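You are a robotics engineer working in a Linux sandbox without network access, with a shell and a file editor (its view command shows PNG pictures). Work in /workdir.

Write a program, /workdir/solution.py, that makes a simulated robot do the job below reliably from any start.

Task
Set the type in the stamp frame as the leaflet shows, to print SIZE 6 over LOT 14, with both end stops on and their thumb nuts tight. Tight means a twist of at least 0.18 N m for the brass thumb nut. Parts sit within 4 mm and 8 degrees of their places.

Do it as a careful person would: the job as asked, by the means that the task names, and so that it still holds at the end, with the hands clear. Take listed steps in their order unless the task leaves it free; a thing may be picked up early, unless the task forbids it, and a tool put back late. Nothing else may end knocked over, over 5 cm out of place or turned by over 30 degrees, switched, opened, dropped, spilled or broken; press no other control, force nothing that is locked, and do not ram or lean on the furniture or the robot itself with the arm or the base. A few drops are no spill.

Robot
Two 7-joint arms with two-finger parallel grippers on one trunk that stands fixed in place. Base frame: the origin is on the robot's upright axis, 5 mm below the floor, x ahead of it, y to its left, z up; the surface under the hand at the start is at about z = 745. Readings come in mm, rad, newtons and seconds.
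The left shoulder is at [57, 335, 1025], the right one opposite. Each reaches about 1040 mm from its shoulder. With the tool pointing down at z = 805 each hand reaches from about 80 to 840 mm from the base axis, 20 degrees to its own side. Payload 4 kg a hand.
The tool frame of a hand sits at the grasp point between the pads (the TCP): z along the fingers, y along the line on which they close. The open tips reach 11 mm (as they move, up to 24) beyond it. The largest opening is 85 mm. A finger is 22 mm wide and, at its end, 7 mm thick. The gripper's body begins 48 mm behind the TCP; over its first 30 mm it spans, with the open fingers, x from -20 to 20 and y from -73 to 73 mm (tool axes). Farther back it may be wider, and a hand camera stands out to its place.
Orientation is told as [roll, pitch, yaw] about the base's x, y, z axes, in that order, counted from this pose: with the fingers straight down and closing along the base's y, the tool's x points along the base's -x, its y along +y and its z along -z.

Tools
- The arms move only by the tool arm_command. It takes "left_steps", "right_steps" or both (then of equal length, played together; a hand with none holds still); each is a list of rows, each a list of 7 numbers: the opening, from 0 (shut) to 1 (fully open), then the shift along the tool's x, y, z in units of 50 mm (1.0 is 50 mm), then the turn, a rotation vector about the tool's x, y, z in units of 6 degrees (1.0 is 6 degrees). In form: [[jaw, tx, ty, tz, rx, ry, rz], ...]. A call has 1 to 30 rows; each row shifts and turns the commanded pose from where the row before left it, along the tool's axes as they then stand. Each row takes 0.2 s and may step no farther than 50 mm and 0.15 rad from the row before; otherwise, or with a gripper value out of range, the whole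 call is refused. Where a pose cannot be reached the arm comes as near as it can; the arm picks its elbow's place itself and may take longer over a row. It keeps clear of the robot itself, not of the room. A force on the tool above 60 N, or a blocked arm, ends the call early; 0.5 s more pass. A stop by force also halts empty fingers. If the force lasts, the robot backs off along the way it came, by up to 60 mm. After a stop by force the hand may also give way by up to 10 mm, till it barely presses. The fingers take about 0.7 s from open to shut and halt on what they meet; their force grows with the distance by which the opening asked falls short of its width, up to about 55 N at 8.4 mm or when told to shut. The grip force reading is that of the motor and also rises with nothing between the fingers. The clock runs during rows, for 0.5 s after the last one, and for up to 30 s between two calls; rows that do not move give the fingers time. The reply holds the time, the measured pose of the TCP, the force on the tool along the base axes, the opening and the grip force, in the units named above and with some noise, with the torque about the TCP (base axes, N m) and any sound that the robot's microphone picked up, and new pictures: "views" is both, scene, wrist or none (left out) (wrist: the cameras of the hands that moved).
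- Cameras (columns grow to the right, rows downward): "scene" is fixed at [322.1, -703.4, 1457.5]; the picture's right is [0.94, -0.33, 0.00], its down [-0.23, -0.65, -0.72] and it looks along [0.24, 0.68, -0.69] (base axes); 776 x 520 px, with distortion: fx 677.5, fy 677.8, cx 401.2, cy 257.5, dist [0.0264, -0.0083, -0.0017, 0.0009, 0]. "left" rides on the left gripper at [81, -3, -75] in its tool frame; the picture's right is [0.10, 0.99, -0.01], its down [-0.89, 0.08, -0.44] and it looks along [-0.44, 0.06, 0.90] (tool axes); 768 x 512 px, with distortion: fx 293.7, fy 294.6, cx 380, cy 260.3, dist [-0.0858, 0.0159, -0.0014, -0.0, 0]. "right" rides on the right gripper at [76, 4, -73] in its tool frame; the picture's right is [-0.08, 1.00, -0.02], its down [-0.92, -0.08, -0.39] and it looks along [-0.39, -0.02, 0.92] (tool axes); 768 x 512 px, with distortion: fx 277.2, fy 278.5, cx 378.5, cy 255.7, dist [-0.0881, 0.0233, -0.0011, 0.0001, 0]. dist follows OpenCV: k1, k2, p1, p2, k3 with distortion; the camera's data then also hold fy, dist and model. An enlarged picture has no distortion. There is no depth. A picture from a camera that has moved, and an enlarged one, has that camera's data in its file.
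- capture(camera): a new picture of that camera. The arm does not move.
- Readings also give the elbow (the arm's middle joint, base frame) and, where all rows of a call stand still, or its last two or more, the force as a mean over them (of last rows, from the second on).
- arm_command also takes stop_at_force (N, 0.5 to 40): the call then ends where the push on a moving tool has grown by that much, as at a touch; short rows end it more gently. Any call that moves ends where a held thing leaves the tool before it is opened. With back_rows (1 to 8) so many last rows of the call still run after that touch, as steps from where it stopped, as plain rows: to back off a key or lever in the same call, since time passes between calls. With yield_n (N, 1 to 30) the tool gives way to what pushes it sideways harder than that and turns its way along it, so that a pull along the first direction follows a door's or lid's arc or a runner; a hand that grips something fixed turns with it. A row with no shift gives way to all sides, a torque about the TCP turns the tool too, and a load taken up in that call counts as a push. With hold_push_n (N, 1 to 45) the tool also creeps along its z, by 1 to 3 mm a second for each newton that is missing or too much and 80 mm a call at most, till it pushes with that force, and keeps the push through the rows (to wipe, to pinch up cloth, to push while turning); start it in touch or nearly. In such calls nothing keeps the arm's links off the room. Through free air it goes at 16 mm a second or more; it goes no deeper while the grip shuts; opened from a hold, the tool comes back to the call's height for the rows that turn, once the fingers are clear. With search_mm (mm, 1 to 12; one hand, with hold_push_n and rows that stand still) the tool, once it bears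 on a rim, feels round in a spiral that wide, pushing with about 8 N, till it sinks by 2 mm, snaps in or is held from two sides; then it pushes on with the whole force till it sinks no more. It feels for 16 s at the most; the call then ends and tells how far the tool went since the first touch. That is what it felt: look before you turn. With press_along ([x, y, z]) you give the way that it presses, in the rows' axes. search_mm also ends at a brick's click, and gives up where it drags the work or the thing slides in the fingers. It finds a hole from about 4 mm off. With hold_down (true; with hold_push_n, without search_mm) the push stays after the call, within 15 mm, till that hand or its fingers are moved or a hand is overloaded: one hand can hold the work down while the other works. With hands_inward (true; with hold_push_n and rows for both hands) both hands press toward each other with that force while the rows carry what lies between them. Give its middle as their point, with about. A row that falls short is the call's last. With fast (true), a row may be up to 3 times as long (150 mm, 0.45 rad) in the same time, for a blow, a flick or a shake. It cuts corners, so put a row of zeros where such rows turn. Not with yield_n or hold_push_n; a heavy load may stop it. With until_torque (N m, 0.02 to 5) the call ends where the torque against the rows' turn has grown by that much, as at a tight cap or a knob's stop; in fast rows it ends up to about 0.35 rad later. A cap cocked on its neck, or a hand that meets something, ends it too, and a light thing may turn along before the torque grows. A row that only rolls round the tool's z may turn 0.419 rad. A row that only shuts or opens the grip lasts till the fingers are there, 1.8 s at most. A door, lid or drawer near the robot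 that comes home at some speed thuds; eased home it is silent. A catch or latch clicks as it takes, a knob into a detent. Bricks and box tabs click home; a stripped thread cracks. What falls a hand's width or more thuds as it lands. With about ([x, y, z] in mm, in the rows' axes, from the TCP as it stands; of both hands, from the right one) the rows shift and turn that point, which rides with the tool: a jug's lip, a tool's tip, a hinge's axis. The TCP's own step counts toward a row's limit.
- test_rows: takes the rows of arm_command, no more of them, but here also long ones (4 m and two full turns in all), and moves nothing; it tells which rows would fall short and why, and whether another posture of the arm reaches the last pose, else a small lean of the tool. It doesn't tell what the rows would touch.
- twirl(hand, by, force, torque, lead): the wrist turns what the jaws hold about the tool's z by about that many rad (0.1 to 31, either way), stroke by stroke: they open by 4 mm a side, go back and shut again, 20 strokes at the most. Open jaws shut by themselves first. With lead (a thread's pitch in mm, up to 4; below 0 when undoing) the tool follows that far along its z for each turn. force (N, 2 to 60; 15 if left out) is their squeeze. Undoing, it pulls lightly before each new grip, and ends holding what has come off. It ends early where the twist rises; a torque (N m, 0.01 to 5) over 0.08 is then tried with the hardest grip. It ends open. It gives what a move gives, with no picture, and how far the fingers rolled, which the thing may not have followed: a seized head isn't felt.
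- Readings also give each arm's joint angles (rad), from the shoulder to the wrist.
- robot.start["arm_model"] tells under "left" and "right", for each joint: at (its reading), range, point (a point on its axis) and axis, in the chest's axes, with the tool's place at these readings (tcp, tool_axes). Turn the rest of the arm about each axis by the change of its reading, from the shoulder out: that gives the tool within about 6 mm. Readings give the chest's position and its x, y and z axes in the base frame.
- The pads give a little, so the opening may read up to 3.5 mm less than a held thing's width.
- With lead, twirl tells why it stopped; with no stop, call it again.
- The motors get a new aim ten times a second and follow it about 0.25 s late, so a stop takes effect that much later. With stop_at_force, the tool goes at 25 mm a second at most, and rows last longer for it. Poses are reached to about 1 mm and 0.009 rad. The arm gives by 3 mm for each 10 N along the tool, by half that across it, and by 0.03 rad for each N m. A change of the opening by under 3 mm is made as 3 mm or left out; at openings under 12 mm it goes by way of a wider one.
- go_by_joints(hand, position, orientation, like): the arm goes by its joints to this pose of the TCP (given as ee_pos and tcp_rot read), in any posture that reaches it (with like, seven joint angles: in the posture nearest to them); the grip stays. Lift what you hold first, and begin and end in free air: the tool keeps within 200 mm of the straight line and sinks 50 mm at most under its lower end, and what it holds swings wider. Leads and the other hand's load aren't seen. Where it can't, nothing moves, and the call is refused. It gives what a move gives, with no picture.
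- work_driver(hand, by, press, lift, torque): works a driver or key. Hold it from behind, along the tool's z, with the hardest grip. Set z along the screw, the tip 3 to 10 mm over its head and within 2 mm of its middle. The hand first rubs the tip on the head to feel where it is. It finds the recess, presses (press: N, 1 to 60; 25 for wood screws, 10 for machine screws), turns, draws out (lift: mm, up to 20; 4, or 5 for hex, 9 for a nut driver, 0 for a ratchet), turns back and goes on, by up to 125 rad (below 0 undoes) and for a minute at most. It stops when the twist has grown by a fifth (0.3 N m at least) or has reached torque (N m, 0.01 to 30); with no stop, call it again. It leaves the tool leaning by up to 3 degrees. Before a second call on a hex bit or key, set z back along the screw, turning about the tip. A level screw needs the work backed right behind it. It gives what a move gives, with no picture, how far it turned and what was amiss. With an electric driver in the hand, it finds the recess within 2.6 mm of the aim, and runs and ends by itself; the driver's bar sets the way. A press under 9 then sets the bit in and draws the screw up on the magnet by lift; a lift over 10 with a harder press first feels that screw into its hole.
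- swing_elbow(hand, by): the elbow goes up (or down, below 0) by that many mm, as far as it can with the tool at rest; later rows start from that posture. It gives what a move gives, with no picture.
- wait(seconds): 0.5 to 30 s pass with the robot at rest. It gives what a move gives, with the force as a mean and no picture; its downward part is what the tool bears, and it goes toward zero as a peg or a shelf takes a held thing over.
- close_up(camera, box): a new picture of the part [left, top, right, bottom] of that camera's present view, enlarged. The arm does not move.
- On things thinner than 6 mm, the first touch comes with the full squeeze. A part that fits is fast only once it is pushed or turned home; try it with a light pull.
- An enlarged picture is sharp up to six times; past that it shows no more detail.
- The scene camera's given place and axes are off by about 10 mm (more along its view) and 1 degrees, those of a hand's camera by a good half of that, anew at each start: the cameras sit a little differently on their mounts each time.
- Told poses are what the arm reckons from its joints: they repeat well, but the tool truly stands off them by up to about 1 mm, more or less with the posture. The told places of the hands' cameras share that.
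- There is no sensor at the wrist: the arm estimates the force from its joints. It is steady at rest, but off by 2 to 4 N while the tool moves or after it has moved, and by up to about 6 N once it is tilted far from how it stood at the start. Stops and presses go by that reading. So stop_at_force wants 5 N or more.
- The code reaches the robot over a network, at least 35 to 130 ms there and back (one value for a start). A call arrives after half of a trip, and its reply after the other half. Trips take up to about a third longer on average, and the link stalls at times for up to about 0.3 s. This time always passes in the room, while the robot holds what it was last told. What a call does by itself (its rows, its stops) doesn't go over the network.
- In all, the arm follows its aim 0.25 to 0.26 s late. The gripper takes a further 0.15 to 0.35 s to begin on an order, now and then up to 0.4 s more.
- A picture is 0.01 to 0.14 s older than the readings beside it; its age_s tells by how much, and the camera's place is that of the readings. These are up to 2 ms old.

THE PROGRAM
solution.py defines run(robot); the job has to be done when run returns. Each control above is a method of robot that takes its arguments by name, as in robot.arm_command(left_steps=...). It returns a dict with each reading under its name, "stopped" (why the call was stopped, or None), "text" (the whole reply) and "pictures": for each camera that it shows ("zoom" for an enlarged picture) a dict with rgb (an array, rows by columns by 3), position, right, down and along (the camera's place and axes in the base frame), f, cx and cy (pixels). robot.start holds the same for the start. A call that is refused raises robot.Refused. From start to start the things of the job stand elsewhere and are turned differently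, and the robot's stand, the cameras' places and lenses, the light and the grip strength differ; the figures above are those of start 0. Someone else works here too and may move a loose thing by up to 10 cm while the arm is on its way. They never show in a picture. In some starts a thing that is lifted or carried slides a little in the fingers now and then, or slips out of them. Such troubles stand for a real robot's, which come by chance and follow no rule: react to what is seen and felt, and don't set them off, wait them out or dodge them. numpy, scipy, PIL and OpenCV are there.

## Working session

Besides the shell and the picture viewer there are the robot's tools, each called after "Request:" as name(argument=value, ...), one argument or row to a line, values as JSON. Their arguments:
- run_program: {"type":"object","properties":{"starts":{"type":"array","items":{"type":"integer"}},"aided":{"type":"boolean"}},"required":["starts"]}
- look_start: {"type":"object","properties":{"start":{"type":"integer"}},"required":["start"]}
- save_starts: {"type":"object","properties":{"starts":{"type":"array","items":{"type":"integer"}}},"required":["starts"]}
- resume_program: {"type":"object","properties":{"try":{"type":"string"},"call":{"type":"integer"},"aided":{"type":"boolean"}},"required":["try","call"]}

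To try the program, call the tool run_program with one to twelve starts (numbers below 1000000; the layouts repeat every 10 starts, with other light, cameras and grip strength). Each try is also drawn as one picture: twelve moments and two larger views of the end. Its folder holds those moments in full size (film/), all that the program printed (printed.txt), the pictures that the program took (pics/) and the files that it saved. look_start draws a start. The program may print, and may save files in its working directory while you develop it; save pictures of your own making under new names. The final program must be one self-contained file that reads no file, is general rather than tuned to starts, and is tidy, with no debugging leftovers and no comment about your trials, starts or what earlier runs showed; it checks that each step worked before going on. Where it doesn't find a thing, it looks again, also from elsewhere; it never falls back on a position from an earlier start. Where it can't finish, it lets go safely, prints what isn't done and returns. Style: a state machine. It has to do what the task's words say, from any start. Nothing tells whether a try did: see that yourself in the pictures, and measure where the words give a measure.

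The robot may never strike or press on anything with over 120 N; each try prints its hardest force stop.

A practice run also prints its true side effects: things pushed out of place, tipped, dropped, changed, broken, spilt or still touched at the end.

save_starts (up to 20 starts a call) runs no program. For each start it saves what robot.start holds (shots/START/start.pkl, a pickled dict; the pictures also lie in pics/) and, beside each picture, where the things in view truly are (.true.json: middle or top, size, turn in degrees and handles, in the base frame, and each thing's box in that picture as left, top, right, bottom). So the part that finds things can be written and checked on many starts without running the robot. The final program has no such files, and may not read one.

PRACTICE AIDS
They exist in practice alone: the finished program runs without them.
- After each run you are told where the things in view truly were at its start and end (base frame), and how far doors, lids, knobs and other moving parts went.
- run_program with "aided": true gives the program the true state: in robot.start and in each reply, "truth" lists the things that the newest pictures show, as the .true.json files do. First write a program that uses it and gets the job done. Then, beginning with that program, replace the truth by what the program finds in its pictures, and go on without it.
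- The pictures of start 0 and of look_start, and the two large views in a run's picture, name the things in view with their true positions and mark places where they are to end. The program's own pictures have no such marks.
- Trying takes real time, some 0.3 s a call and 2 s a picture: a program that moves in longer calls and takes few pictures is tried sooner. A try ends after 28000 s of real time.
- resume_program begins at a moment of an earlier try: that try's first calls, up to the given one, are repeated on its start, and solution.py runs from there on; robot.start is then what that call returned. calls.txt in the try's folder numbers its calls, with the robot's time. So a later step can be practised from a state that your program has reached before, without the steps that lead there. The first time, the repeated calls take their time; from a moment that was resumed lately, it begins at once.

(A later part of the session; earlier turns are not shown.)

```bash
cd /workdir && cat dev/i_scene.py dev/j_plan.py
```

```text
# ---------------------------------------------------------------- what lies where

@dataclass(eq=False)
class Part:
    """A thing to be set: `seat` is its place in the frame's axes, `pose` where it was last seen."""
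    shape: Shape
    seat: np.ndarray
    pose: np.ndarray = None
    lost: bool = True
    way_known: bool = False
    seated: bool = False
    tight: bool = False
    tries: int = 0

    @property
    def done(self):
        return self.seated and (self.tight or self.shape.name != NUT)


def parts_in_order(scale):
    parts = []
    for y, names in LINES:
        x = END_WALL * scale
        for name in names:
            shape = (type_shape if name in TYPE else spacer_shape)(name, scale)
            parts.append(Part(shape, pose((x - shape.half[0], y * scale, FLOOR * scale + shape.half[2]))))
            x -= 2 * shape.half[0]
    for shape, base in ((stop_shape(scale), FLOOR), (nut_shape(scale), FLOOR + STOP_SIZE[2])):
        parts += [Part(shape, pose(np.multiply((STUD_X, y, base), scale) + shape.half * Z)) for y, _ in LINES]
    return parts


def leaflet_points(features, views, table):
    """Points round the leaflet's stand, from the features seen on its sloping face."""
    high = features[features[:, 2] > table + 45]
    if len(high) < 15:
        return np.zeros((0, 3))
    trios = high[np.random.default_rng(0).integers(len(high), size=(200, 3))]
    normals = unit(np.cross(trios[:, 1] - trios[:, 0], trios[:, 2] - trios[:, 0]) + 1e-6)
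    near = abs(normals @ high.T - (normals * trios[:, 0]).sum(1)[:, None]) < 4
    face = high[near[near.sum(1).argmax()]]
    normal = np.linalg.svd(face - face.mean(0), full_matrices=False)[2][2]
    normal *= -np.sign(normal[0])
    across = unit(np.cross(Z, normal))
    up = np.cross(normal, across)
    T = pose(face.mean(0) + up * (table - face[:, 2].mean()) / max(up[2], 0.3), np.c_[across, up, normal])
    band = apply(T, np.mgrid[-400:400:2, 15:90:5, 0:1][..., 0].T)
    steps = np.zeros(400)
    for view in views:
        if (view.eye - T[:3, 3]) @ normal > 50:
            slope = ndimage.gaussian_filter1d(sample(view.tone[..., 0], view.project(band)), 1.5, 1, 1)
            steps += (np.clip(slope, -0.1, 0.1) * ndimage.minimum_filter1d(view.shows(band), 9, 1)).sum(0)
    first, last = max(((i, j) for i in range(400) for j in range(i + 185, min(i + 235, 400))),
                      key=lambda sides: steps[sides[0]] - steps[sides[1]])
    points = apply(T, box_surface((2 * first - 402, 0, -120), (2 * last - 398, 300, 1), 9.0))
    return points[(points[:, 2] > table) & (points[:, 2] < table + 290)]


class Scene:
    """The frame, the parts and everything else that stands on the table."""

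    def __init__(self, frame_pose, scale):
        self.frame, self.frame_pose, self.scale = frame_shape(scale), frame_pose, scale
        self.parts = parts_in_order(scale)
        self.leaflet, self.clutter, self.visited = np.zeros((0, 3)), np.zeros((0, 3)), np.zeros((0, 2))
        self.empty_places = []

    @property
    def table(self):
        return self.frame_pose[2, 3]

    def things(self, without=None):
        return [(self.frame, self.frame_pose)] + [(part.shape, part.pose) for part in self.parts
                                                  if part is not without and not part.lost]

    def solids(self, point, without=None):
        """The boxes near a point that may hide something there."""
        return [solid for shape, T in self.things(without) for solid in shape.solids(T)
                if np.linalg.norm(T[:3, 3] - point) < 60 + shape.half[0]]

    def obstacles(self, without=None):
        points = np.concatenate([self.leaflet] + [apply(T, shape.surface) for shape, T in self.things(without)])
        return points[points[:, 2] > self.table + 4]

    def put_frame(self, T):
        for part in self.parts:
            if part.seated:
                part.pose = T @ inverse(self.frame_pose) @ part.pose
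        self.frame_pose = T

    def refit_frame(self, views, held=()):
        """Follow the frame to where the views show it; tells whether it is there."""
        solids = [*held, *(solid for part in self.parts if part.seated for solid in part.shape.solids(part.pose))]
        T, share = fit(self.frame, self.frame_pose, views, (4, 2.5, 1.5, 1, 1), LEVEL, solids)
        LOG('  frame',round(share,2),T[:3,3].round(1),(T[:3,3]-self.frame_pose[:3,3]).round(1),round(gap(T,self.frame_pose)[1],3))
        if share > 0.45:
            self.put_frame(T)
        return share > 0.45

    def refit(self, part, views):
        """Follow a loose part to where the views show it; tells whether it is there."""
        solids = self.solids(part.pose[:3, 3], part)
        T, share = fit(part.shape, part.pose, views, (4, 2.5, 1.5, 1, 1), sliding(part.pose, (X, Y), Z), solids)
        score = merit(part.shape, T, share, views, solids)
        LOG('  refit',part.shape.name,round(share,2),round(score,2),T[:3,3].round(1),(T[:3,3]-part.pose[:3,3]).round(1),round(gap(T,part.pose)[1],3))
        part.lost = share < 0.45 or score < 0.55
        if not part.lost:
            part.pose = pose(T[:3, 3], part.pose[:3, :3]) if part.shape.name == NUT else T
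        return not part.lost

    def odds(self, shape, T, without=None):
        """From 0 to 1: a thing lies inside nothing, on something, and hardly where the fingers met nothing."""
        def depth(points, boxes):
            return max(((half - abs(apply(inverse(S) @ T, points))).min(1).max() for S, half in boxes), default=-99)

        solids, height = self.solids(T[:3, 3], without), shape.bottom(T) - self.table
        core = shape.surface.clip(3.5 - shape.half, shape.half - 3.5)
        possible = (height > -4 and (height < 14 or depth(shape.surface, solids) > -4)
                    and depth(core, [solid for solid in solids if solid[1].min() > STUD_RADIUS + 1]) < 0.5)
        misses = sum(np.linalg.norm(T[:3, 3] - place) < 8 for place in self.empty_places)
        return possible * min(1.04 + 0.04 * height, 1) * 0.75 ** misses

    def find_parts(self, views, low, high):
        """Find anew the loose parts that were lost or last seen in the given area; gives its relief."""
        relief = Relief(views, (*np.maximum(low, ROOM_LOW), self.table), (*high, self.table + 80), (1.5, 1.5, 2.5))
        sought = [part for part in self.parts if not part.seated and (
            part.lost or ((part.pose[:2, 3] > np.add(low, 110)) & (part.pose[:2, 3] < np.add(high, -110))).all())]
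        for part in sought:
            part.lost = True
        solids = [solid for shape, T in self.things() for solid in shape.solids(T)]
        relief.erase(solids)
        found = find_things(relief, views, [part.shape for part in sought], self.odds, solids)
        for part, T in zip(sought, found):
            if T is not None:
                part.pose, part.lost, part.way_known = T, False, False
        return relief

    def map_clutter(self, relief):
        """Keep what the survey saw, other than the frame and the parts, as obstacle points."""
        points = relief.points()
        points = points[np.unique(np.round(points / 4), axis=0, return_index=True)[1]]
        points = points[KDTree(points).query(points, 3)[0][:, 2] < 6]
        known = np.concatenate([apply(T, shape.surface)[:, :2] for shape, T in self.things()])
        self.clutter = points[KDTree(known).query(points[:, :2])[0] > 4 + 0.3 * (points[:, 2] - self.table)]
        self.visited = np.r_[self.visited, known[::20]]

    def loose_parts(self):
        return [part for part in self.parts if not (part.lost or part.seated)]

    def neighbours(self, part):
        return [other for other in self.loose_parts() if other is not part and gap(other.pose, part.pose)[0] < 60]

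    def over_frame(self, point, margin):
        return (abs(apply(inverse(self.frame_pose), point)) < self.frame.half + margin)[:2].all()

    def in_the_way(self, part):
        """Another part that lies where this one has to go in, the one nearest the open end first."""
        seat, later = self.frame_pose @ part.seat, self.parts[self.parts.index(part) + 1:]
        low, high = -part.shape.half - (16, 12, 0), part.shape.half + (0, 12, 40)
        for other in reversed(later):
            if not other.lost:
                points = apply(inverse(seat) @ other.pose, other.shape.surface)
                if ((points > low) & (points < high)).all(1).any():
                    return other
        return None

    def free_spots(self, part):
        """Bare places on the table where a part can be put down, the roomiest first."""
        taken = np.r_[self.clutter, self.obstacles(part)][:, :2]
        grid = np.mgrid[330:700:15, -420:421:15].reshape(2, -1).T
        grid = grid[KDTree(self.visited).query(grid)[0] < 90]
        room = KDTree(taken).query(grid)[0]
        spots = []
        for i in np.argsort(0.1 * np.linalg.norm(grid - self.frame_pose[:2, 3], axis=1) - np.minimum(room, 85)):
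            if room[i] > 50 and all(np.linalg.norm(grid[i] - spot) > 80 for spot in spots):
                spots.append(grid[i])
        return spots[:8]


# ---------------------------------------------------------------- planning a grasp

HOVER = 105.0      # height of the TCP over the table between two places
JAW_ROOM = 9.0     # how much wider than a part the fingers open
LEANS = np.radians([0, 10, -10, 20, -20, 28, -28, 35, -35, 55, -55])


@dataclass
class Plan:
    """`grasp` is the tool's pose in the part's axes; `goal` is in the frame's axes if `final`."""
    arm: Arm
    grasp: np.ndarray
    width: float
    cost: float = 0.0
    goal: np.ndarray = None
    final: bool = False


def quarter_turns(shape, rotation):
    """How many quarter turns a thing is from lying face up."""
    return min(round(1 - (S @ shape.face(rotation[2]))[2]) for S in shape.symmetries)


def grasps(shape, rotation, cants):
    """Ways to hold a thing that lies so: the tool's pose in its axes, the width held and a cost.

    The tool may lean about the line on which it closes, and be canted about the line across that.
    """
    up = shape.face(rotation[2])
    top = min(shape.extent(up), shape.extent(-up))
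    pad = np.mgrid[-10:11:2, 0:1, -29:0:2].reshape(3, -1).T
    if shape.name == NUT:
        closings = ring(12) if up[2] else [np.cross(up, Z), np.cross(Z, up), Z, -Z]
        depths, offsets = (1.6 * top, 1.2 * top), (0, 3, -3)
    else:
        above_rails = 2 * shape.half[2] - (RAIL_TOP - FLOOR) * shape.scale
        closings, depths, offsets = [X, -X, Y, -Y, Z, -Z], (above_rails - 2.6, 6.5), (0, 2.5, -2.5, 5, -5, 7.5, -7.5)
    for closing, lean, cant in itertools.product([c for c in closings if abs(c @ up) < 0.01], LEANS, cants):
        along = np.cross(up, closing)
        near, far = shape.extent(closing), shape.extent(-closing)
        width = near + far + 12 * abs(cant)
        axes = np.c_[along, closing, -up] @ turn(lean * Y) @ turn(cant * X)
        for depth in (*depths, 1.4 * top) if abs(lean) > 0.4 or cant else depths:
            tip = (top - depth + 11 * abs(np.sin(lean)) + width / 2 * abs(cant)) * up + (near - far) / 2 * closing
            patch = pad @ axes.T
            patch = patch[(patch + tip) @ up < top - width / 2 * abs(cant)] @ along
            for offset in offsets if len(patch) else ():
                area = 4 * np.clip(shape.extent(along) - abs(patch - patch.mean() + offset), 0, 1).sum()
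                if area > 40:
                    position = tip + (offset - patch.mean()) * along - tip_depth(width) * axes[:, 2]
                    yield pose(position, axes), width, 3 * abs(lean) + 12 * abs(cant) + 0.05 * abs(offset) + 150 / area


class Planner:
    """Finds how to get one part to its seat, if need be by way of bare places on the table."""

    def __init__(self, scene, arms, part):
        self.scene, self.arms, self.part = scene, arms, part
        self.obstacles = scene.obstacles(part)
        self.nearby = functools.lru_cache(None)(self.obstacles_near)
        self.chance = np.random.default_rng(part.tries)

    def obstacles_near(self, x, y, radius):
        """The points near a place; higher ones count from farther away, as the hand is wider there."""
        return [points[np.hypot(*(points[:, :2] - (x, y)).T) < radius + (points[:, 2] - self.scene.table - 25).clip(0)]
                for points in (self.obstacles, self.scene.clutter)]

    def cost(self, arm, tool, width, room_wanted):
        """The cost of going down to a tool pose: infinite if it is out of reach or in something."""
        strain = arm.strain(tool)
        if strain < np.inf:
            strain += arm.strain(shifted(tool, (self.scene.table + HOVER - tool[2, 3]) * Z))
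        if strain == np.inf:
            return strain
        hand = tool, width, width + JAW_ROOM
        obstacles, clutter = self.nearby(*np.round(tool[:2, 3], -1), 65 if tool[2, 2] < -0.92 else 200)
        room = height_over(self.scene.table, *hand)
        if room > 0.3:
            room = clearances(obstacles, *hand).min(initial=room)
        if room <= 0.3:
            return np.inf
        return strain + 3 * max(1 - room / room_wanted, 0) ** 2 + 0.3 * (clearances(clutter, *hand) < 0).sum()

    def picks(self, T, cants=(0,)):
        plans = [Plan(arm, grasp, width, cost + self.cost(arm, T @ grasp, width, 4.0))
                 for grasp, width, cost in grasps(self.part.shape, T[:3, :3], cants) for arm in self.arms]
        plans = [plan for plan in plans if plan.cost < np.inf]
        for plan in plans:
            tool = T @ plan.grasp
            plan.cost += (gap(plan.arm.pose, tool)[0] / 1500 + 0.04 * abs(plan.arm.posture(tool)[2] - plan.arm.joints[6])
                          + self.chance.uniform(0, max(self.part.tries - 4, 0)))
        return sorted(plans, key=lambda plan: plan.cost)

    def to_seat(self, picks):
        """The best of the picks with which the part can go straight to its seat."""
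        shape, best = self.part.shape, None
        for pick, S in itertools.product(picks, shape.symmetries):
            if best and pick.cost > best.cost:
                break
            goal = self.part.seat @ pose(rotation=S)
            local = goal @ pick.grasp
            if local[2, 2] < -0.85 and (abs(local[2, 1]) < 0.1 if shape.name == NUT else abs(local[1, 1]) > 0.99):
                tool = self.scene.frame_pose @ local
                rolls = [pick.arm.posture(T)[2] for T in (tool, self.part.pose @ pick.grasp)]
                cost = pick.cost + self.cost(pick.arm, tool, pick.width, 2.5) + 0.05 * np.ptp(rolls)
                if cost < (best.cost if best else np.inf):
                    best = Plan(pick.arm, pick.grasp, pick.width, cost, goal, True)
        return best

    def to_table(self, picks, rotation, turns_left):
        """Ways to put the part on a bare place, at most so many quarter turns from face up, best first."""
        shape, plans, kinds = self.part.shape, [], set()
        for pick, tip in itertools.product(picks, (0, 1, -1)):
            kind = pick.arm, tip, *np.round(pick.grasp[:3, 1:3], 1).flat
            if kind in kinds:
                continue
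            closing = shape.face(pick.grasp[:3, 1])
            up = shape.face(rotation[2] - closing * (closing @ rotation[2]))
            rest = turn(swing(rotation @ up, Z)) @ rotation @ turn(tip * np.pi / 2 * closing)
            tool = pose(shape.extent(-rest[2]) * Z, rest) @ pick.grasp
            drop = max(1 - height_over(0, tool, pick.width, pick.width + JAW_ROOM), 0)
            if quarter_turns(shape, rest) > turns_left or drop > (10 if shape.name == NUT else 3 if tip else 7):
                continue
            kinds.add(kind)
            lean = np.arccos(min(-tool[2, 2], 1))
            for (rank, spot), yaw in itertools.product(enumerate(self.spots), np.radians(range(0, 360, 30))):
                goal = pose((*spot, self.scene.table + shape.extent(-rest[2])), turn(yaw * Z) @ rest)
                cost = pick.cost + lean + 0.3 * drop + 0.15 * rank + 0.1 * abs(wrap(yaw))
                plans.append((Plan(pick.arm, pick.grasp, pick.width, cost, goal), drop))
        for limit in (0.5, np.inf):
            for plan, drop in sorted(plans, key=lambda option: option[0].cost):
                if self.cost(plan.arm, shifted(plan.goal, (drop + 1) * Z) @ plan.grasp, plan.width, 2.0) < limit:
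                    yield plan

    def spots(self):
        return self.scene.free_spots(self.part)

    def first_step(self, picks, T, stops):
        """The first move of a way to the seat with so many stops on the table, at the whole way's cost."""
        if not stops:
            return self.to_seat(picks)
        for plan in itertools.islice(self.to_table(picks, T[:3, :3], stops - 1), 0, 24 // stops, 3):
            onward = self.first_step(self.picks(plan.goal), plan.goal, stops - 1)
            if onward:
                plan.cost += onward.cost
                return plan
        return None

    def drag(self):
        """How to draw a hemmed-in part, with the shut fingertips on its top, to where it can be taken."""
        shape, T = self.part.shape, self.part.pose
        touch = T[:3, 3] + (shape.extent(T[2, :3]) + tip_depth(0)) * Z
        for length, direction in itertools.product((15, 30), ring(8) @ self.scene.frame_pose[:3, :3].T):
            goals = [shifted(T, share * length * direction) for share in (0.3, 0.6, 1)]
            if all(self.scene.odds(shape, goal, self.part) for goal in goals) and all(map(self.picks, goals[1:])):
                options = [inverse(T) @ pose(touch, turn(yaw * Z) @ TOOL_DOWN) for yaw in np.radians(range(0, 360, 15))]
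                plans = [Plan(arm, grasp, 0, sum(self.cost(arm, S @ grasp, 0, 4) for S in (T, goals[-1])), goals[-1])
                         for arm in self.arms for grasp in options]
                if min(plan.cost for plan in plans) < np.inf:
                    return min(plans, key=lambda plan: plan.cost)
        return None

    def plan(self, held=None, aside=False):
        """The next move for the part; with `aside` it only has to get out of the way."""
        T, options = self.part.pose, []
        if not aside:
            picks, turns = [held] if held else self.picks(T), quarter_turns(self.part.shape, T[:3, :3])
            for stops in range(turns, min(turns + 2, 3)):
                options += filter(None, [self.first_step(picks, T, stops)])
                if options and options[0].cost < 5 + 8 * turns:
                    break
        if options:
            return min(options, key=lambda plan: plan.cost)
        return next(self.to_table([held] if held else self.picks(T, (0, 0.25, -0.25)), T[:3, :3], 2), None)
```

```bash
cd /workdir && for s in 21 25; do echo == $s; sh dev/short.sh 019_start$s | cut -c1-260; grep -B3 -A2 UNWOUND runs/019_start$s/log.txt | cut -c1-250; done; grep -c MAKE_ROOM runs/019*/log.txt; cat dev/x_drop.py dev/z_dev.py
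```

```text
== 21

0 #0 SURVEY None pool [L,1.0,[657,85,756],1.0,6,1.0,[716,38,756],1.0,T,1.0,[58
119 #14 I R T 2.0 33.67  DROP3 11
142 #16 SEARCH I pool [L,0.99,[657,85,757],1.0,6,0.97,[717,38,756],1.0,narr,0.
176 #21 I L STAGE 12.2 25.25 
204 #25 SEARCH I pool [O,1.03,[494,184,756],1.0,O,1.03,[494,184,756],1.0,I,0.9
230 #30 I L STAGE 8.4 33.67  REFIT I 0.88 0.55 [403.8 120.2 750.3] [0.2 0.3 0.] 0.005
240 #32 SEARCH I pool [O,0.91,[494,184,756],1.0,O,0.92,[494,184,756],1.0,I,0.7
262 #37 I L STAGE 8.5 33.67  REFIT I 0.9 0.59 [403.8 120.4 750.1] [0.2 0.2 0.] 0.002
288 #42 I L T 1.7 33.67  DROP8 16
298 #44 SEARCH I pool [T,1.02,[582,156,761],1.0,O,1.01,[494,184,756],1.0,O,1.0
325 #49 INSPECT I
362 #58 I L T 1.6 33.67  REFIT I 0.14 0.0 [484.3 178.6 754.2] [0.6 -1.7 0.] 0.156
363 #59 SEARCH I pool [O,1.02,[405,119,756],1.0,T,1.01,[582,156,761],0.9,O,0.9
390 #64 I R STAGE 9.5 33.67  REFIT I 0.14 0.0 [485.6 105.9 750.5] [-0.3 -2.7 0.] 0.156
402 #66 SEARCH I pool [T,1.01,[582,156,761],0.9,O,1.0,[405,119,756],1.0,O,1.0,
430 #71 INSPECT I
448 #75 I L STAGE 9.6 33.67 
465 #79 SEARCH I pool [thum,0.9,[508,-243,751],1.0,I,0.85,[407,-150,751],-0.0,
491 #84 I R STAGE 8.1 33.67  REFIT I 0.8 0.66 [406.3 -149.6 750.7] [-0.2 0.5 0.] 0.001
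517 #89 I R T 1.7 33.67  REFIT I 0.76 0.97 [644.9 -206.5 766.5] [-0.8 2.4 0.] 0.001 HELD 0.85 0.85 [-0.3 0.7 1.] [-0.054 -0.017 -0.058]
533 #94 thumb nut L T 1.1 25.56  way[0.93 0.72] 1.0 w-1.26 DROP10 14
547 #97 SEARCH thumb nut pool [L,1.01,[657,85,756],1.0,E,1.0,[698,231,764],1.0,T,0.94,
574 #102 thumb nut L STAGE 14.0 25.56  way[0.92 0.87] -1.0 w-25.56
593 #105 SEARCH thumb nut pool [L,1.01,[657,85,756],1.0,thum,0.86,[574,126,751],-1.0,T,
618 #110 thumb nut L STAGE 15.3 25.56  way[0.95 0.89] -1.0 w-25.56
634 #113 SEARCH thumb nut pool [L,1.01,[657,85,756],1.0,thum,0.61,[576,127,751],-1.0,th NONE
667 #118 thumb nut L STAGE 14.4 25.56  way[0.94 0.91] -1.0 w-1.26
691 #123 SEARCH thumb nut pool [O,1.01,[405,119,756],1.0,thum,0.89,[419,226,757],-0.0,T
716 #128 thumb nut L STAGE 7.8 25.56  way[0.9 0.75] -0.0 w-1.26
740 #134 thumb nut L T 0.9 25.56  REFIT thumb nut 0.68 0.9 [421.3 223.1 756.6] [0.8 -3.6 0.] 0.0
744 #135 thumb nut L T 1.2 25.56  REFIT thumb nut 0.46 0.49 [420.6 225.1 756.6] [-0.7 2. 0.] 0.0
746 #136 SEARCH thumb nut pool [O,1.0,[405,119,756],1.0,thum,0.84,[420,226,751],1.0,O,0
760 #141 thumb nut L T 1.2 25.56  way[0.96 0.7] 1.0 w0.44 DROP6 13
773 #144 SEARCH thumb nut pool [O,0.94,[352,86,756],1.0,O,0.94,[352,86,756],1.0,thum,0.
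786 #149 thumb nut L T 1.0 25.56  way[0.95 0.69] 1.0 w-1.26
802 #155 thumb nut R T 1.1 25.56  way[0.95 0.71] 1.0 w-1.26 DROP5 14
815 #158 SEARCH thumb nut pool [I,0.99,[401,-145,756],1.0,thum,0.87,[310,-149,756],-0.0
835 #163 thumb nut R STAGE 11.1 25.56  way[0.94 0.89] -0.0 w-1.26
852 #168 SEARCH thumb nut pool [O,1.02,[353,86,756],1.0,thum,0.84,[405,-14,757],-0.0,th
876 #173 thumb nut L STAGE 8.3 25.56 
887 #173 thumb nut L STAGE 13.2 12.62  way[0.97 0.75] -0.0 w-0.32 HELD 0.94 0.94 [-0.1 0.4 2.6] [-0.071 0. -0.033]
907 #178 SEARCH thumb nut pool [O,1.01,[353,86,756],1.0,O,1.01,[353,86,756],1.0,thum,0.
934 #183 thumb nut L STAGE 12.7 12.62  REFIT thumb nut 0.86 0.56 [402.9 -18.2 757.] [-0.7 -0.5 0.] 0.006 way[1.03 0.82] 0.0 HELD 0.88 0.88 [-0.2 -0.3 3.5] [0.05 0. 0.002]
955 #188 SEARCH thumb nut pool [O,1.0,[352,86,756],1.0,thum,0.82,[405,-16,757],0.0,thum
977 #193 thumb nut R STAGE 13.0 25.56 
988 #193 thumb nut L STAGE 9.0 12.62  way[0.97 0.76] 0.0 HELD 0.92 0.92 [-0. -1. 2.8] [-0.025 -0.001 0.002]
1007 #198 SEARCH thumb nut pool [O,1.01,[353,86,756],1.0,O,1.01,[353,86,756],1.0,thum,0. NONE
1024 #203 SURVEY thumb nut pool [O,1.0,[353,86,756],1.0,O,1.0,[353,86,756],1.0,L,1.0,[65 NONE
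1092 #217 thumb nut R STAGE 7.8 25.56  way[0.89 0.68] 0.0 w-1.26
1121 #223 thumb nut R T 1.3 25.56  REFIT thumb nut 0.69 0.9 [648.3 -210.3 764.9] [3.6 0.8 0.] 0.0
1125 #224 thumb nut R T 0.9 25.56  REFIT thumb nut 0.68 0.9 [647.4 -207.7 764.9] [-0.9 2.6 0.] 0.0 w0.44 DROP9 14
1134 #226 SEARCH thumb nut pool [narr,0.92,[652,-62,756],1.0,thum,0.85,[577,-23,764],1.0 NONE
1160 #231 thumb nut L STAGE 14.9 25.56  way[0.95 0.95] -1.0
1173 #233 thumb nut L T 1.5 25.56 
1187 #238 INSPECT thumb nut
1195 #242 RETIRE thumb nut
 514 #88   mv r 7 [ 650.5 -232.   767.4] err [ 0.7  0.5 10. ] 0.003 F [-0.3 -2.1  0.2] w 33.6 {'stop_at_force': 8.0} {'stopped': "stopped in row 7 (right hand): the force on the tool changed by as much as was asked
 737 #133   mv l 7 [429.4 240.4 760.2] err [-0.3  1.2  5.5] 0.008 F [-2.   3.2  1. ] w 24.3 {'stop_at_force': 8.0} {'stopped': "stopped in row 7 (left hand): the force on the tool changed by as much as was asked
1117 #222   mv r 7 [ 642.  -230.   757.5] err [ 0.5  1.2 15.7] 0.011 F [ 0.3 -2.4  1.5] w 24.3 {'stop_at_force': 8.0} {'stopped': "stopped in row 6 (right hand): the force on the tool changed by as much as was asked
1204 #242   mv r 6 [ 380. -300.  900.] err [ 0.2 -0.7 -0.4] 0.003 F [1.2 0.2 0. ] w 85.1 q [0.0, 0.78, 3.056]  {'t': 1219.5}
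1204 #242   mv r 11 [ 400. -335.  850.] err [-14.1  24.4  34.9] 1.026 F [1.1 0.  0. ] w 85.1 q [0.229, 0.08, 2.836]  {'t': 1221.0}
1205 #242   mv r 6 [ 520.8 -154.9 1021.8] err [-0.3 -1.1  0. ] 0.002 F [ 0.5 -0.3  1.4] w 85.1 q [0.281, 0.778, 2.496]  {'t': 1223.5}
1207 #242 UNWOUND [-0.031, 0.546, -0.681, 1.321, 0.344, 1.389, 2.503]
1208 #242   mv r 6 [ 380. -300.  900.] err [-0.3  1.1  0.2] 0.003 F [ 0.6 -0.1  0.2] w 85.1 q [0.29, 0.813, 2.735]  {'t': 1228.7}
== 25

0 #0 SURVEY None pool [6,0.98,[710,254,756],1.0,1,0.98,[819,266,747],1.0,Z,0.9
99 #14 I L T 1.9 30.0  DROP3 11
125 #16 SEARCH I pool [I,0.99,[452,155,748],1.0,I,0.99,[452,155,748],1.0,thum,
151 #21 I L T 1.7 30.0  DROP7 11
164 #23 SEARCH I pool [Z,0.99,[576,130,756],1.0,I,0.79,[524,112,743],-0.0,I,0.
189 #28 INSPECT I
210 #32 I L STAGE 11.1 30.0 
229 #37 I L T 1.7 30.0 
247 #42 thumb nut L T 2.3 22.78  way[0.88 0.73] 1.0 w-0.38 DROP6 10
261 #45 SEARCH thumb nut pool [Z,1.0,[576,130,756],1.0,E,0.99,[576,198,756],1.0,thum,0
278 #50 thumb nut L T 1.4 22.78  way[0.95 0.72] 1.0 w0.42 DROP3 8
292 #53 SEARCH thumb nut pool [Z,1.0,[576,130,757],1.0,S,1.0,[674,7,748],1.0,end,0.91,
318 #58 thumb nut L T 0.8 22.78  way[0.98 0.71] 1.0
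339 #64 thumb nut R T 2.8 22.78  way[0.9 0.73] 1.0 w-0.78 DROP4 15
354 #67 SEARCH thumb nut pool [S,0.98,[674,8,748],1.0,L,0.97,[781,-35,747],1.0,thum,0.
380 #72 thumb nut R STAGE 11.8 11.25  way[0.97 0.77] 0.0 HELD 0.86 0.86 [-0.9 0.1 4.8] [0.03 0.001 -0.024]
410 #77 SEARCH thumb nut pool [thum,0.9,[376,105,744],1.0,thum,0.87,[428,193,749],0.0,
436 #82 thumb nut L STAGE 11.5 11.25  REFIT thumb nut 0.79 0.66 [425.5 193.1 748.9] [-2.1 -0. 0.] 0.007 way[0.97 0.85] 0.0 HELD 0.86 0.86 [-0. 0.2 2.6] [0.022 -0.001 -0.031]
463 #87 SEARCH thumb nut pool [thum,0.91,[375,105,744],1.0,thum,0.47,[586,126,740],-1. NONE
482 #92 SURVEY thumb nut pool [T,0.98,[717,348,748],1.0,E,0.98,[575,198,756],1.0,O,0.9
548 #106 thumb nut L STAGE 8.6 22.78  way[0.91 0.73] 0.0 w-1.18
587 #112 thumb nut L T 0.7 22.78  REFIT thumb nut 0.68 0.9 [415.9 -194. 750.2] [-5. 0.5 0.] 0.0
591 #113 thumb nut L T 0.9 22.78  REFIT thumb nut 0.35 0.46 [416.3 -193.1 750.2] [0.4 0.9 0.] 0.0
595 #114 SEARCH thumb nut pool [I,0.99,[421,-90,749],1.0,thum,0.87,[420,-195,743],1.0,I
612 #119 thumb nut L T 2.8 22.78  way[0.85 0.66] 1.0 w0.42 DROP5 12
632 #122 SEARCH thumb nut pool [I,0.99,[420,-90,748],1.0,thum,0.88,[402,-215,743],1.0,I
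649 #127 thumb nut R T 2.2 22.78  way[0.86 0.7] 1.0
667 #133 INSPECT thumb nut
677 #137 RETIRE thumb nut
 583 #111   mv l 7 [ 434.4 -182.8  753.2] err [ 0.5 -0.1  7.6] 0.006 F [-0.7 -0.5  0.8] w 21.6 {'stop_at_force': 8.0} {'stopped': "stopped in row 7 (left hand): the force on the tool changed by as much as was asked
 684 #137   mv r 7 [ 380. -300.  900.] err [-0.4 -0.4  1.1] 0.009 F [-1.4  2.7 -0.2] w 85.2 q [0.021, 0.77, 3.033]  {'t': 669.7}
 685 #137   mv r 11 [ 400. -335.  850.] err [-14.2  24.2  36.1] 1.021 F [-1.1  2.3  0. ] w 84.8 q [0.325, 0.08, 2.738]  {'t': 671.3}
 686 #137   mv r 7 [ 534.2 -101.9 1002.2] err [ 1.3 -1.6  0.3] 0.005 F [-0.7  0.5 -1.3] w 85.2 q [0.307, 0.775, 2.389]  {'t': 674.0}
 688 #137 UNWOUND [0.147, 0.611, -0.557, 1.241, 0.318, 1.37, 2.457]
 689 #137   mv r 7 [ 380. -300.  900.] err [ 0.   0.1 -0.3] 0.004 F [ 0.   1.5 -0.5] w 85.2 q [0.232, 0.796, 2.8]  {'t': 679.2}
runs/019_start21/log.txt:1
runs/019_start22/log.txt:0
runs/019_start23/log.txt:0
runs/019_start25/log.txt:0
runs/019_start29/log.txt:0

def experiment(job):
    rng=np.random.default_rng(int(abs(job.arm.pose[:3,3]).sum()*10)+job.robot.start['pictures']['scene']['rgb'].sum()%1000)
    carry=Job.carry; count={}
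    def c(self):
        n=count.get(id(self.part),0)
        if n<1 and self.plan.final and rng.random()<(1 if self.part.shape.name in (NUT,) else 0.6):
            count[id(self.part)]=n+1
            arm=self.arm; goal=self.scene.frame_pose@self.plan.goal
            P=arm.path([self.raised(arm.aim),self.raised(goal@self.plan.grasp)],30)
            k=rng.integers(2,len(P)); LOG('DROP',k,len(P))
            arm.move(*P[1:k+1]); arm.set_opening(arm.width+12); arm.set_opening(0)
            self.still_held(); return State.SEARCH
        return carry(self)
    Job.carry=c
    def t(self):
        self.part.tight=True; return State.CHOOSE
    Job.tighten=t
    job.run()

# dev recorder
import pickle as _pk, io as _io, os as _os
_N=[0]; _JOB=[None]; _BIG={}
_view_of=Arm.view_of
def _vo(self,picture,tool):
    v=_view_of(self,picture,tool); v.meta=(picture['_id'],self.mount,self.cast,tool,self.width,self.name); return v
Arm.view_of=_vo
_lc=Arm.look_closely
def _lcl(self,*a):
    v=_lc(self,*a); v.meta=(_N[0]-1,self.mount,self.cast,self.pose,self.width,self.name); return v
Arm.look_closely=_lcl
def _plain(o,seen):
    if isinstance(o,View): return ('@view',o.meta)
    if isinstance(o,Shape): return ('@shape',o.name,o.scale)
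    if isinstance(o,np.ndarray) and o.size>200:
        if id(o) not in _BIG: _BIG[id(o)]=o; _pk.dump(('big',id(o),o),open('rec.pkl','ab'))
        return ('@big',id(o))
    if type(o) in (Job,Scene,Part,Plan,Arm):
        if id(o) in seen: return ('@ref',id(o))
        seen.add(id(o))
        return ('@obj',type(o).__name__,id(o),{k:_plain(v,seen) for k,v in vars(o).items() if k!='robot'})
    if isinstance(o,(list,tuple)): return [_plain(v,seen) for v in o]
    return o
def _rec(cls,name):
    f=getattr(cls,name)
    def g(self,*a,**k):
        seen=set(); _pk.dump((name,_N[0],_plain([_JOB[0],self if cls is not Planner else None,a],seen),k),open('rec.pkl','ab'))
        return f(self,*a,**k)
    setattr(cls,name,g)
for _c,_ns in ((Job,'see_held confirm'),(Scene,'refit refit_frame find_parts'),(Planner,'plan')):
    for _n in _ns.split(): _rec(_c,_n)
def _rec_zoom(job,zoom,k='zoom'): _pk.dump((k,_N[0],_plain([job,None,[zoom]],set()),{}),open('rec.pkl','ab'))
class _Rob:
    def __init__(s,r): s._r=r
    def __getattr__(s,n):
        f=getattr(s._r,n)
        if n not in ('capture','close_up'): return f
        def g(**k):
            r=f(**k)
            for p in r['pictures'].values(): p['_id']=_N[0]
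            if 'truth' in r: _pk.dump(('truth',_N[0],r['truth']),open('rec.pkl','ab'))
            _N[0]+=1
            return r
        return g
def run(robot):
    _JOB[0]=Job(_Rob(robot))
    try: (globals().get('experiment') or Job.run)(_JOB[0])
    except Exception:
        import traceback; LOG(traceback.format_exc()); raise
```

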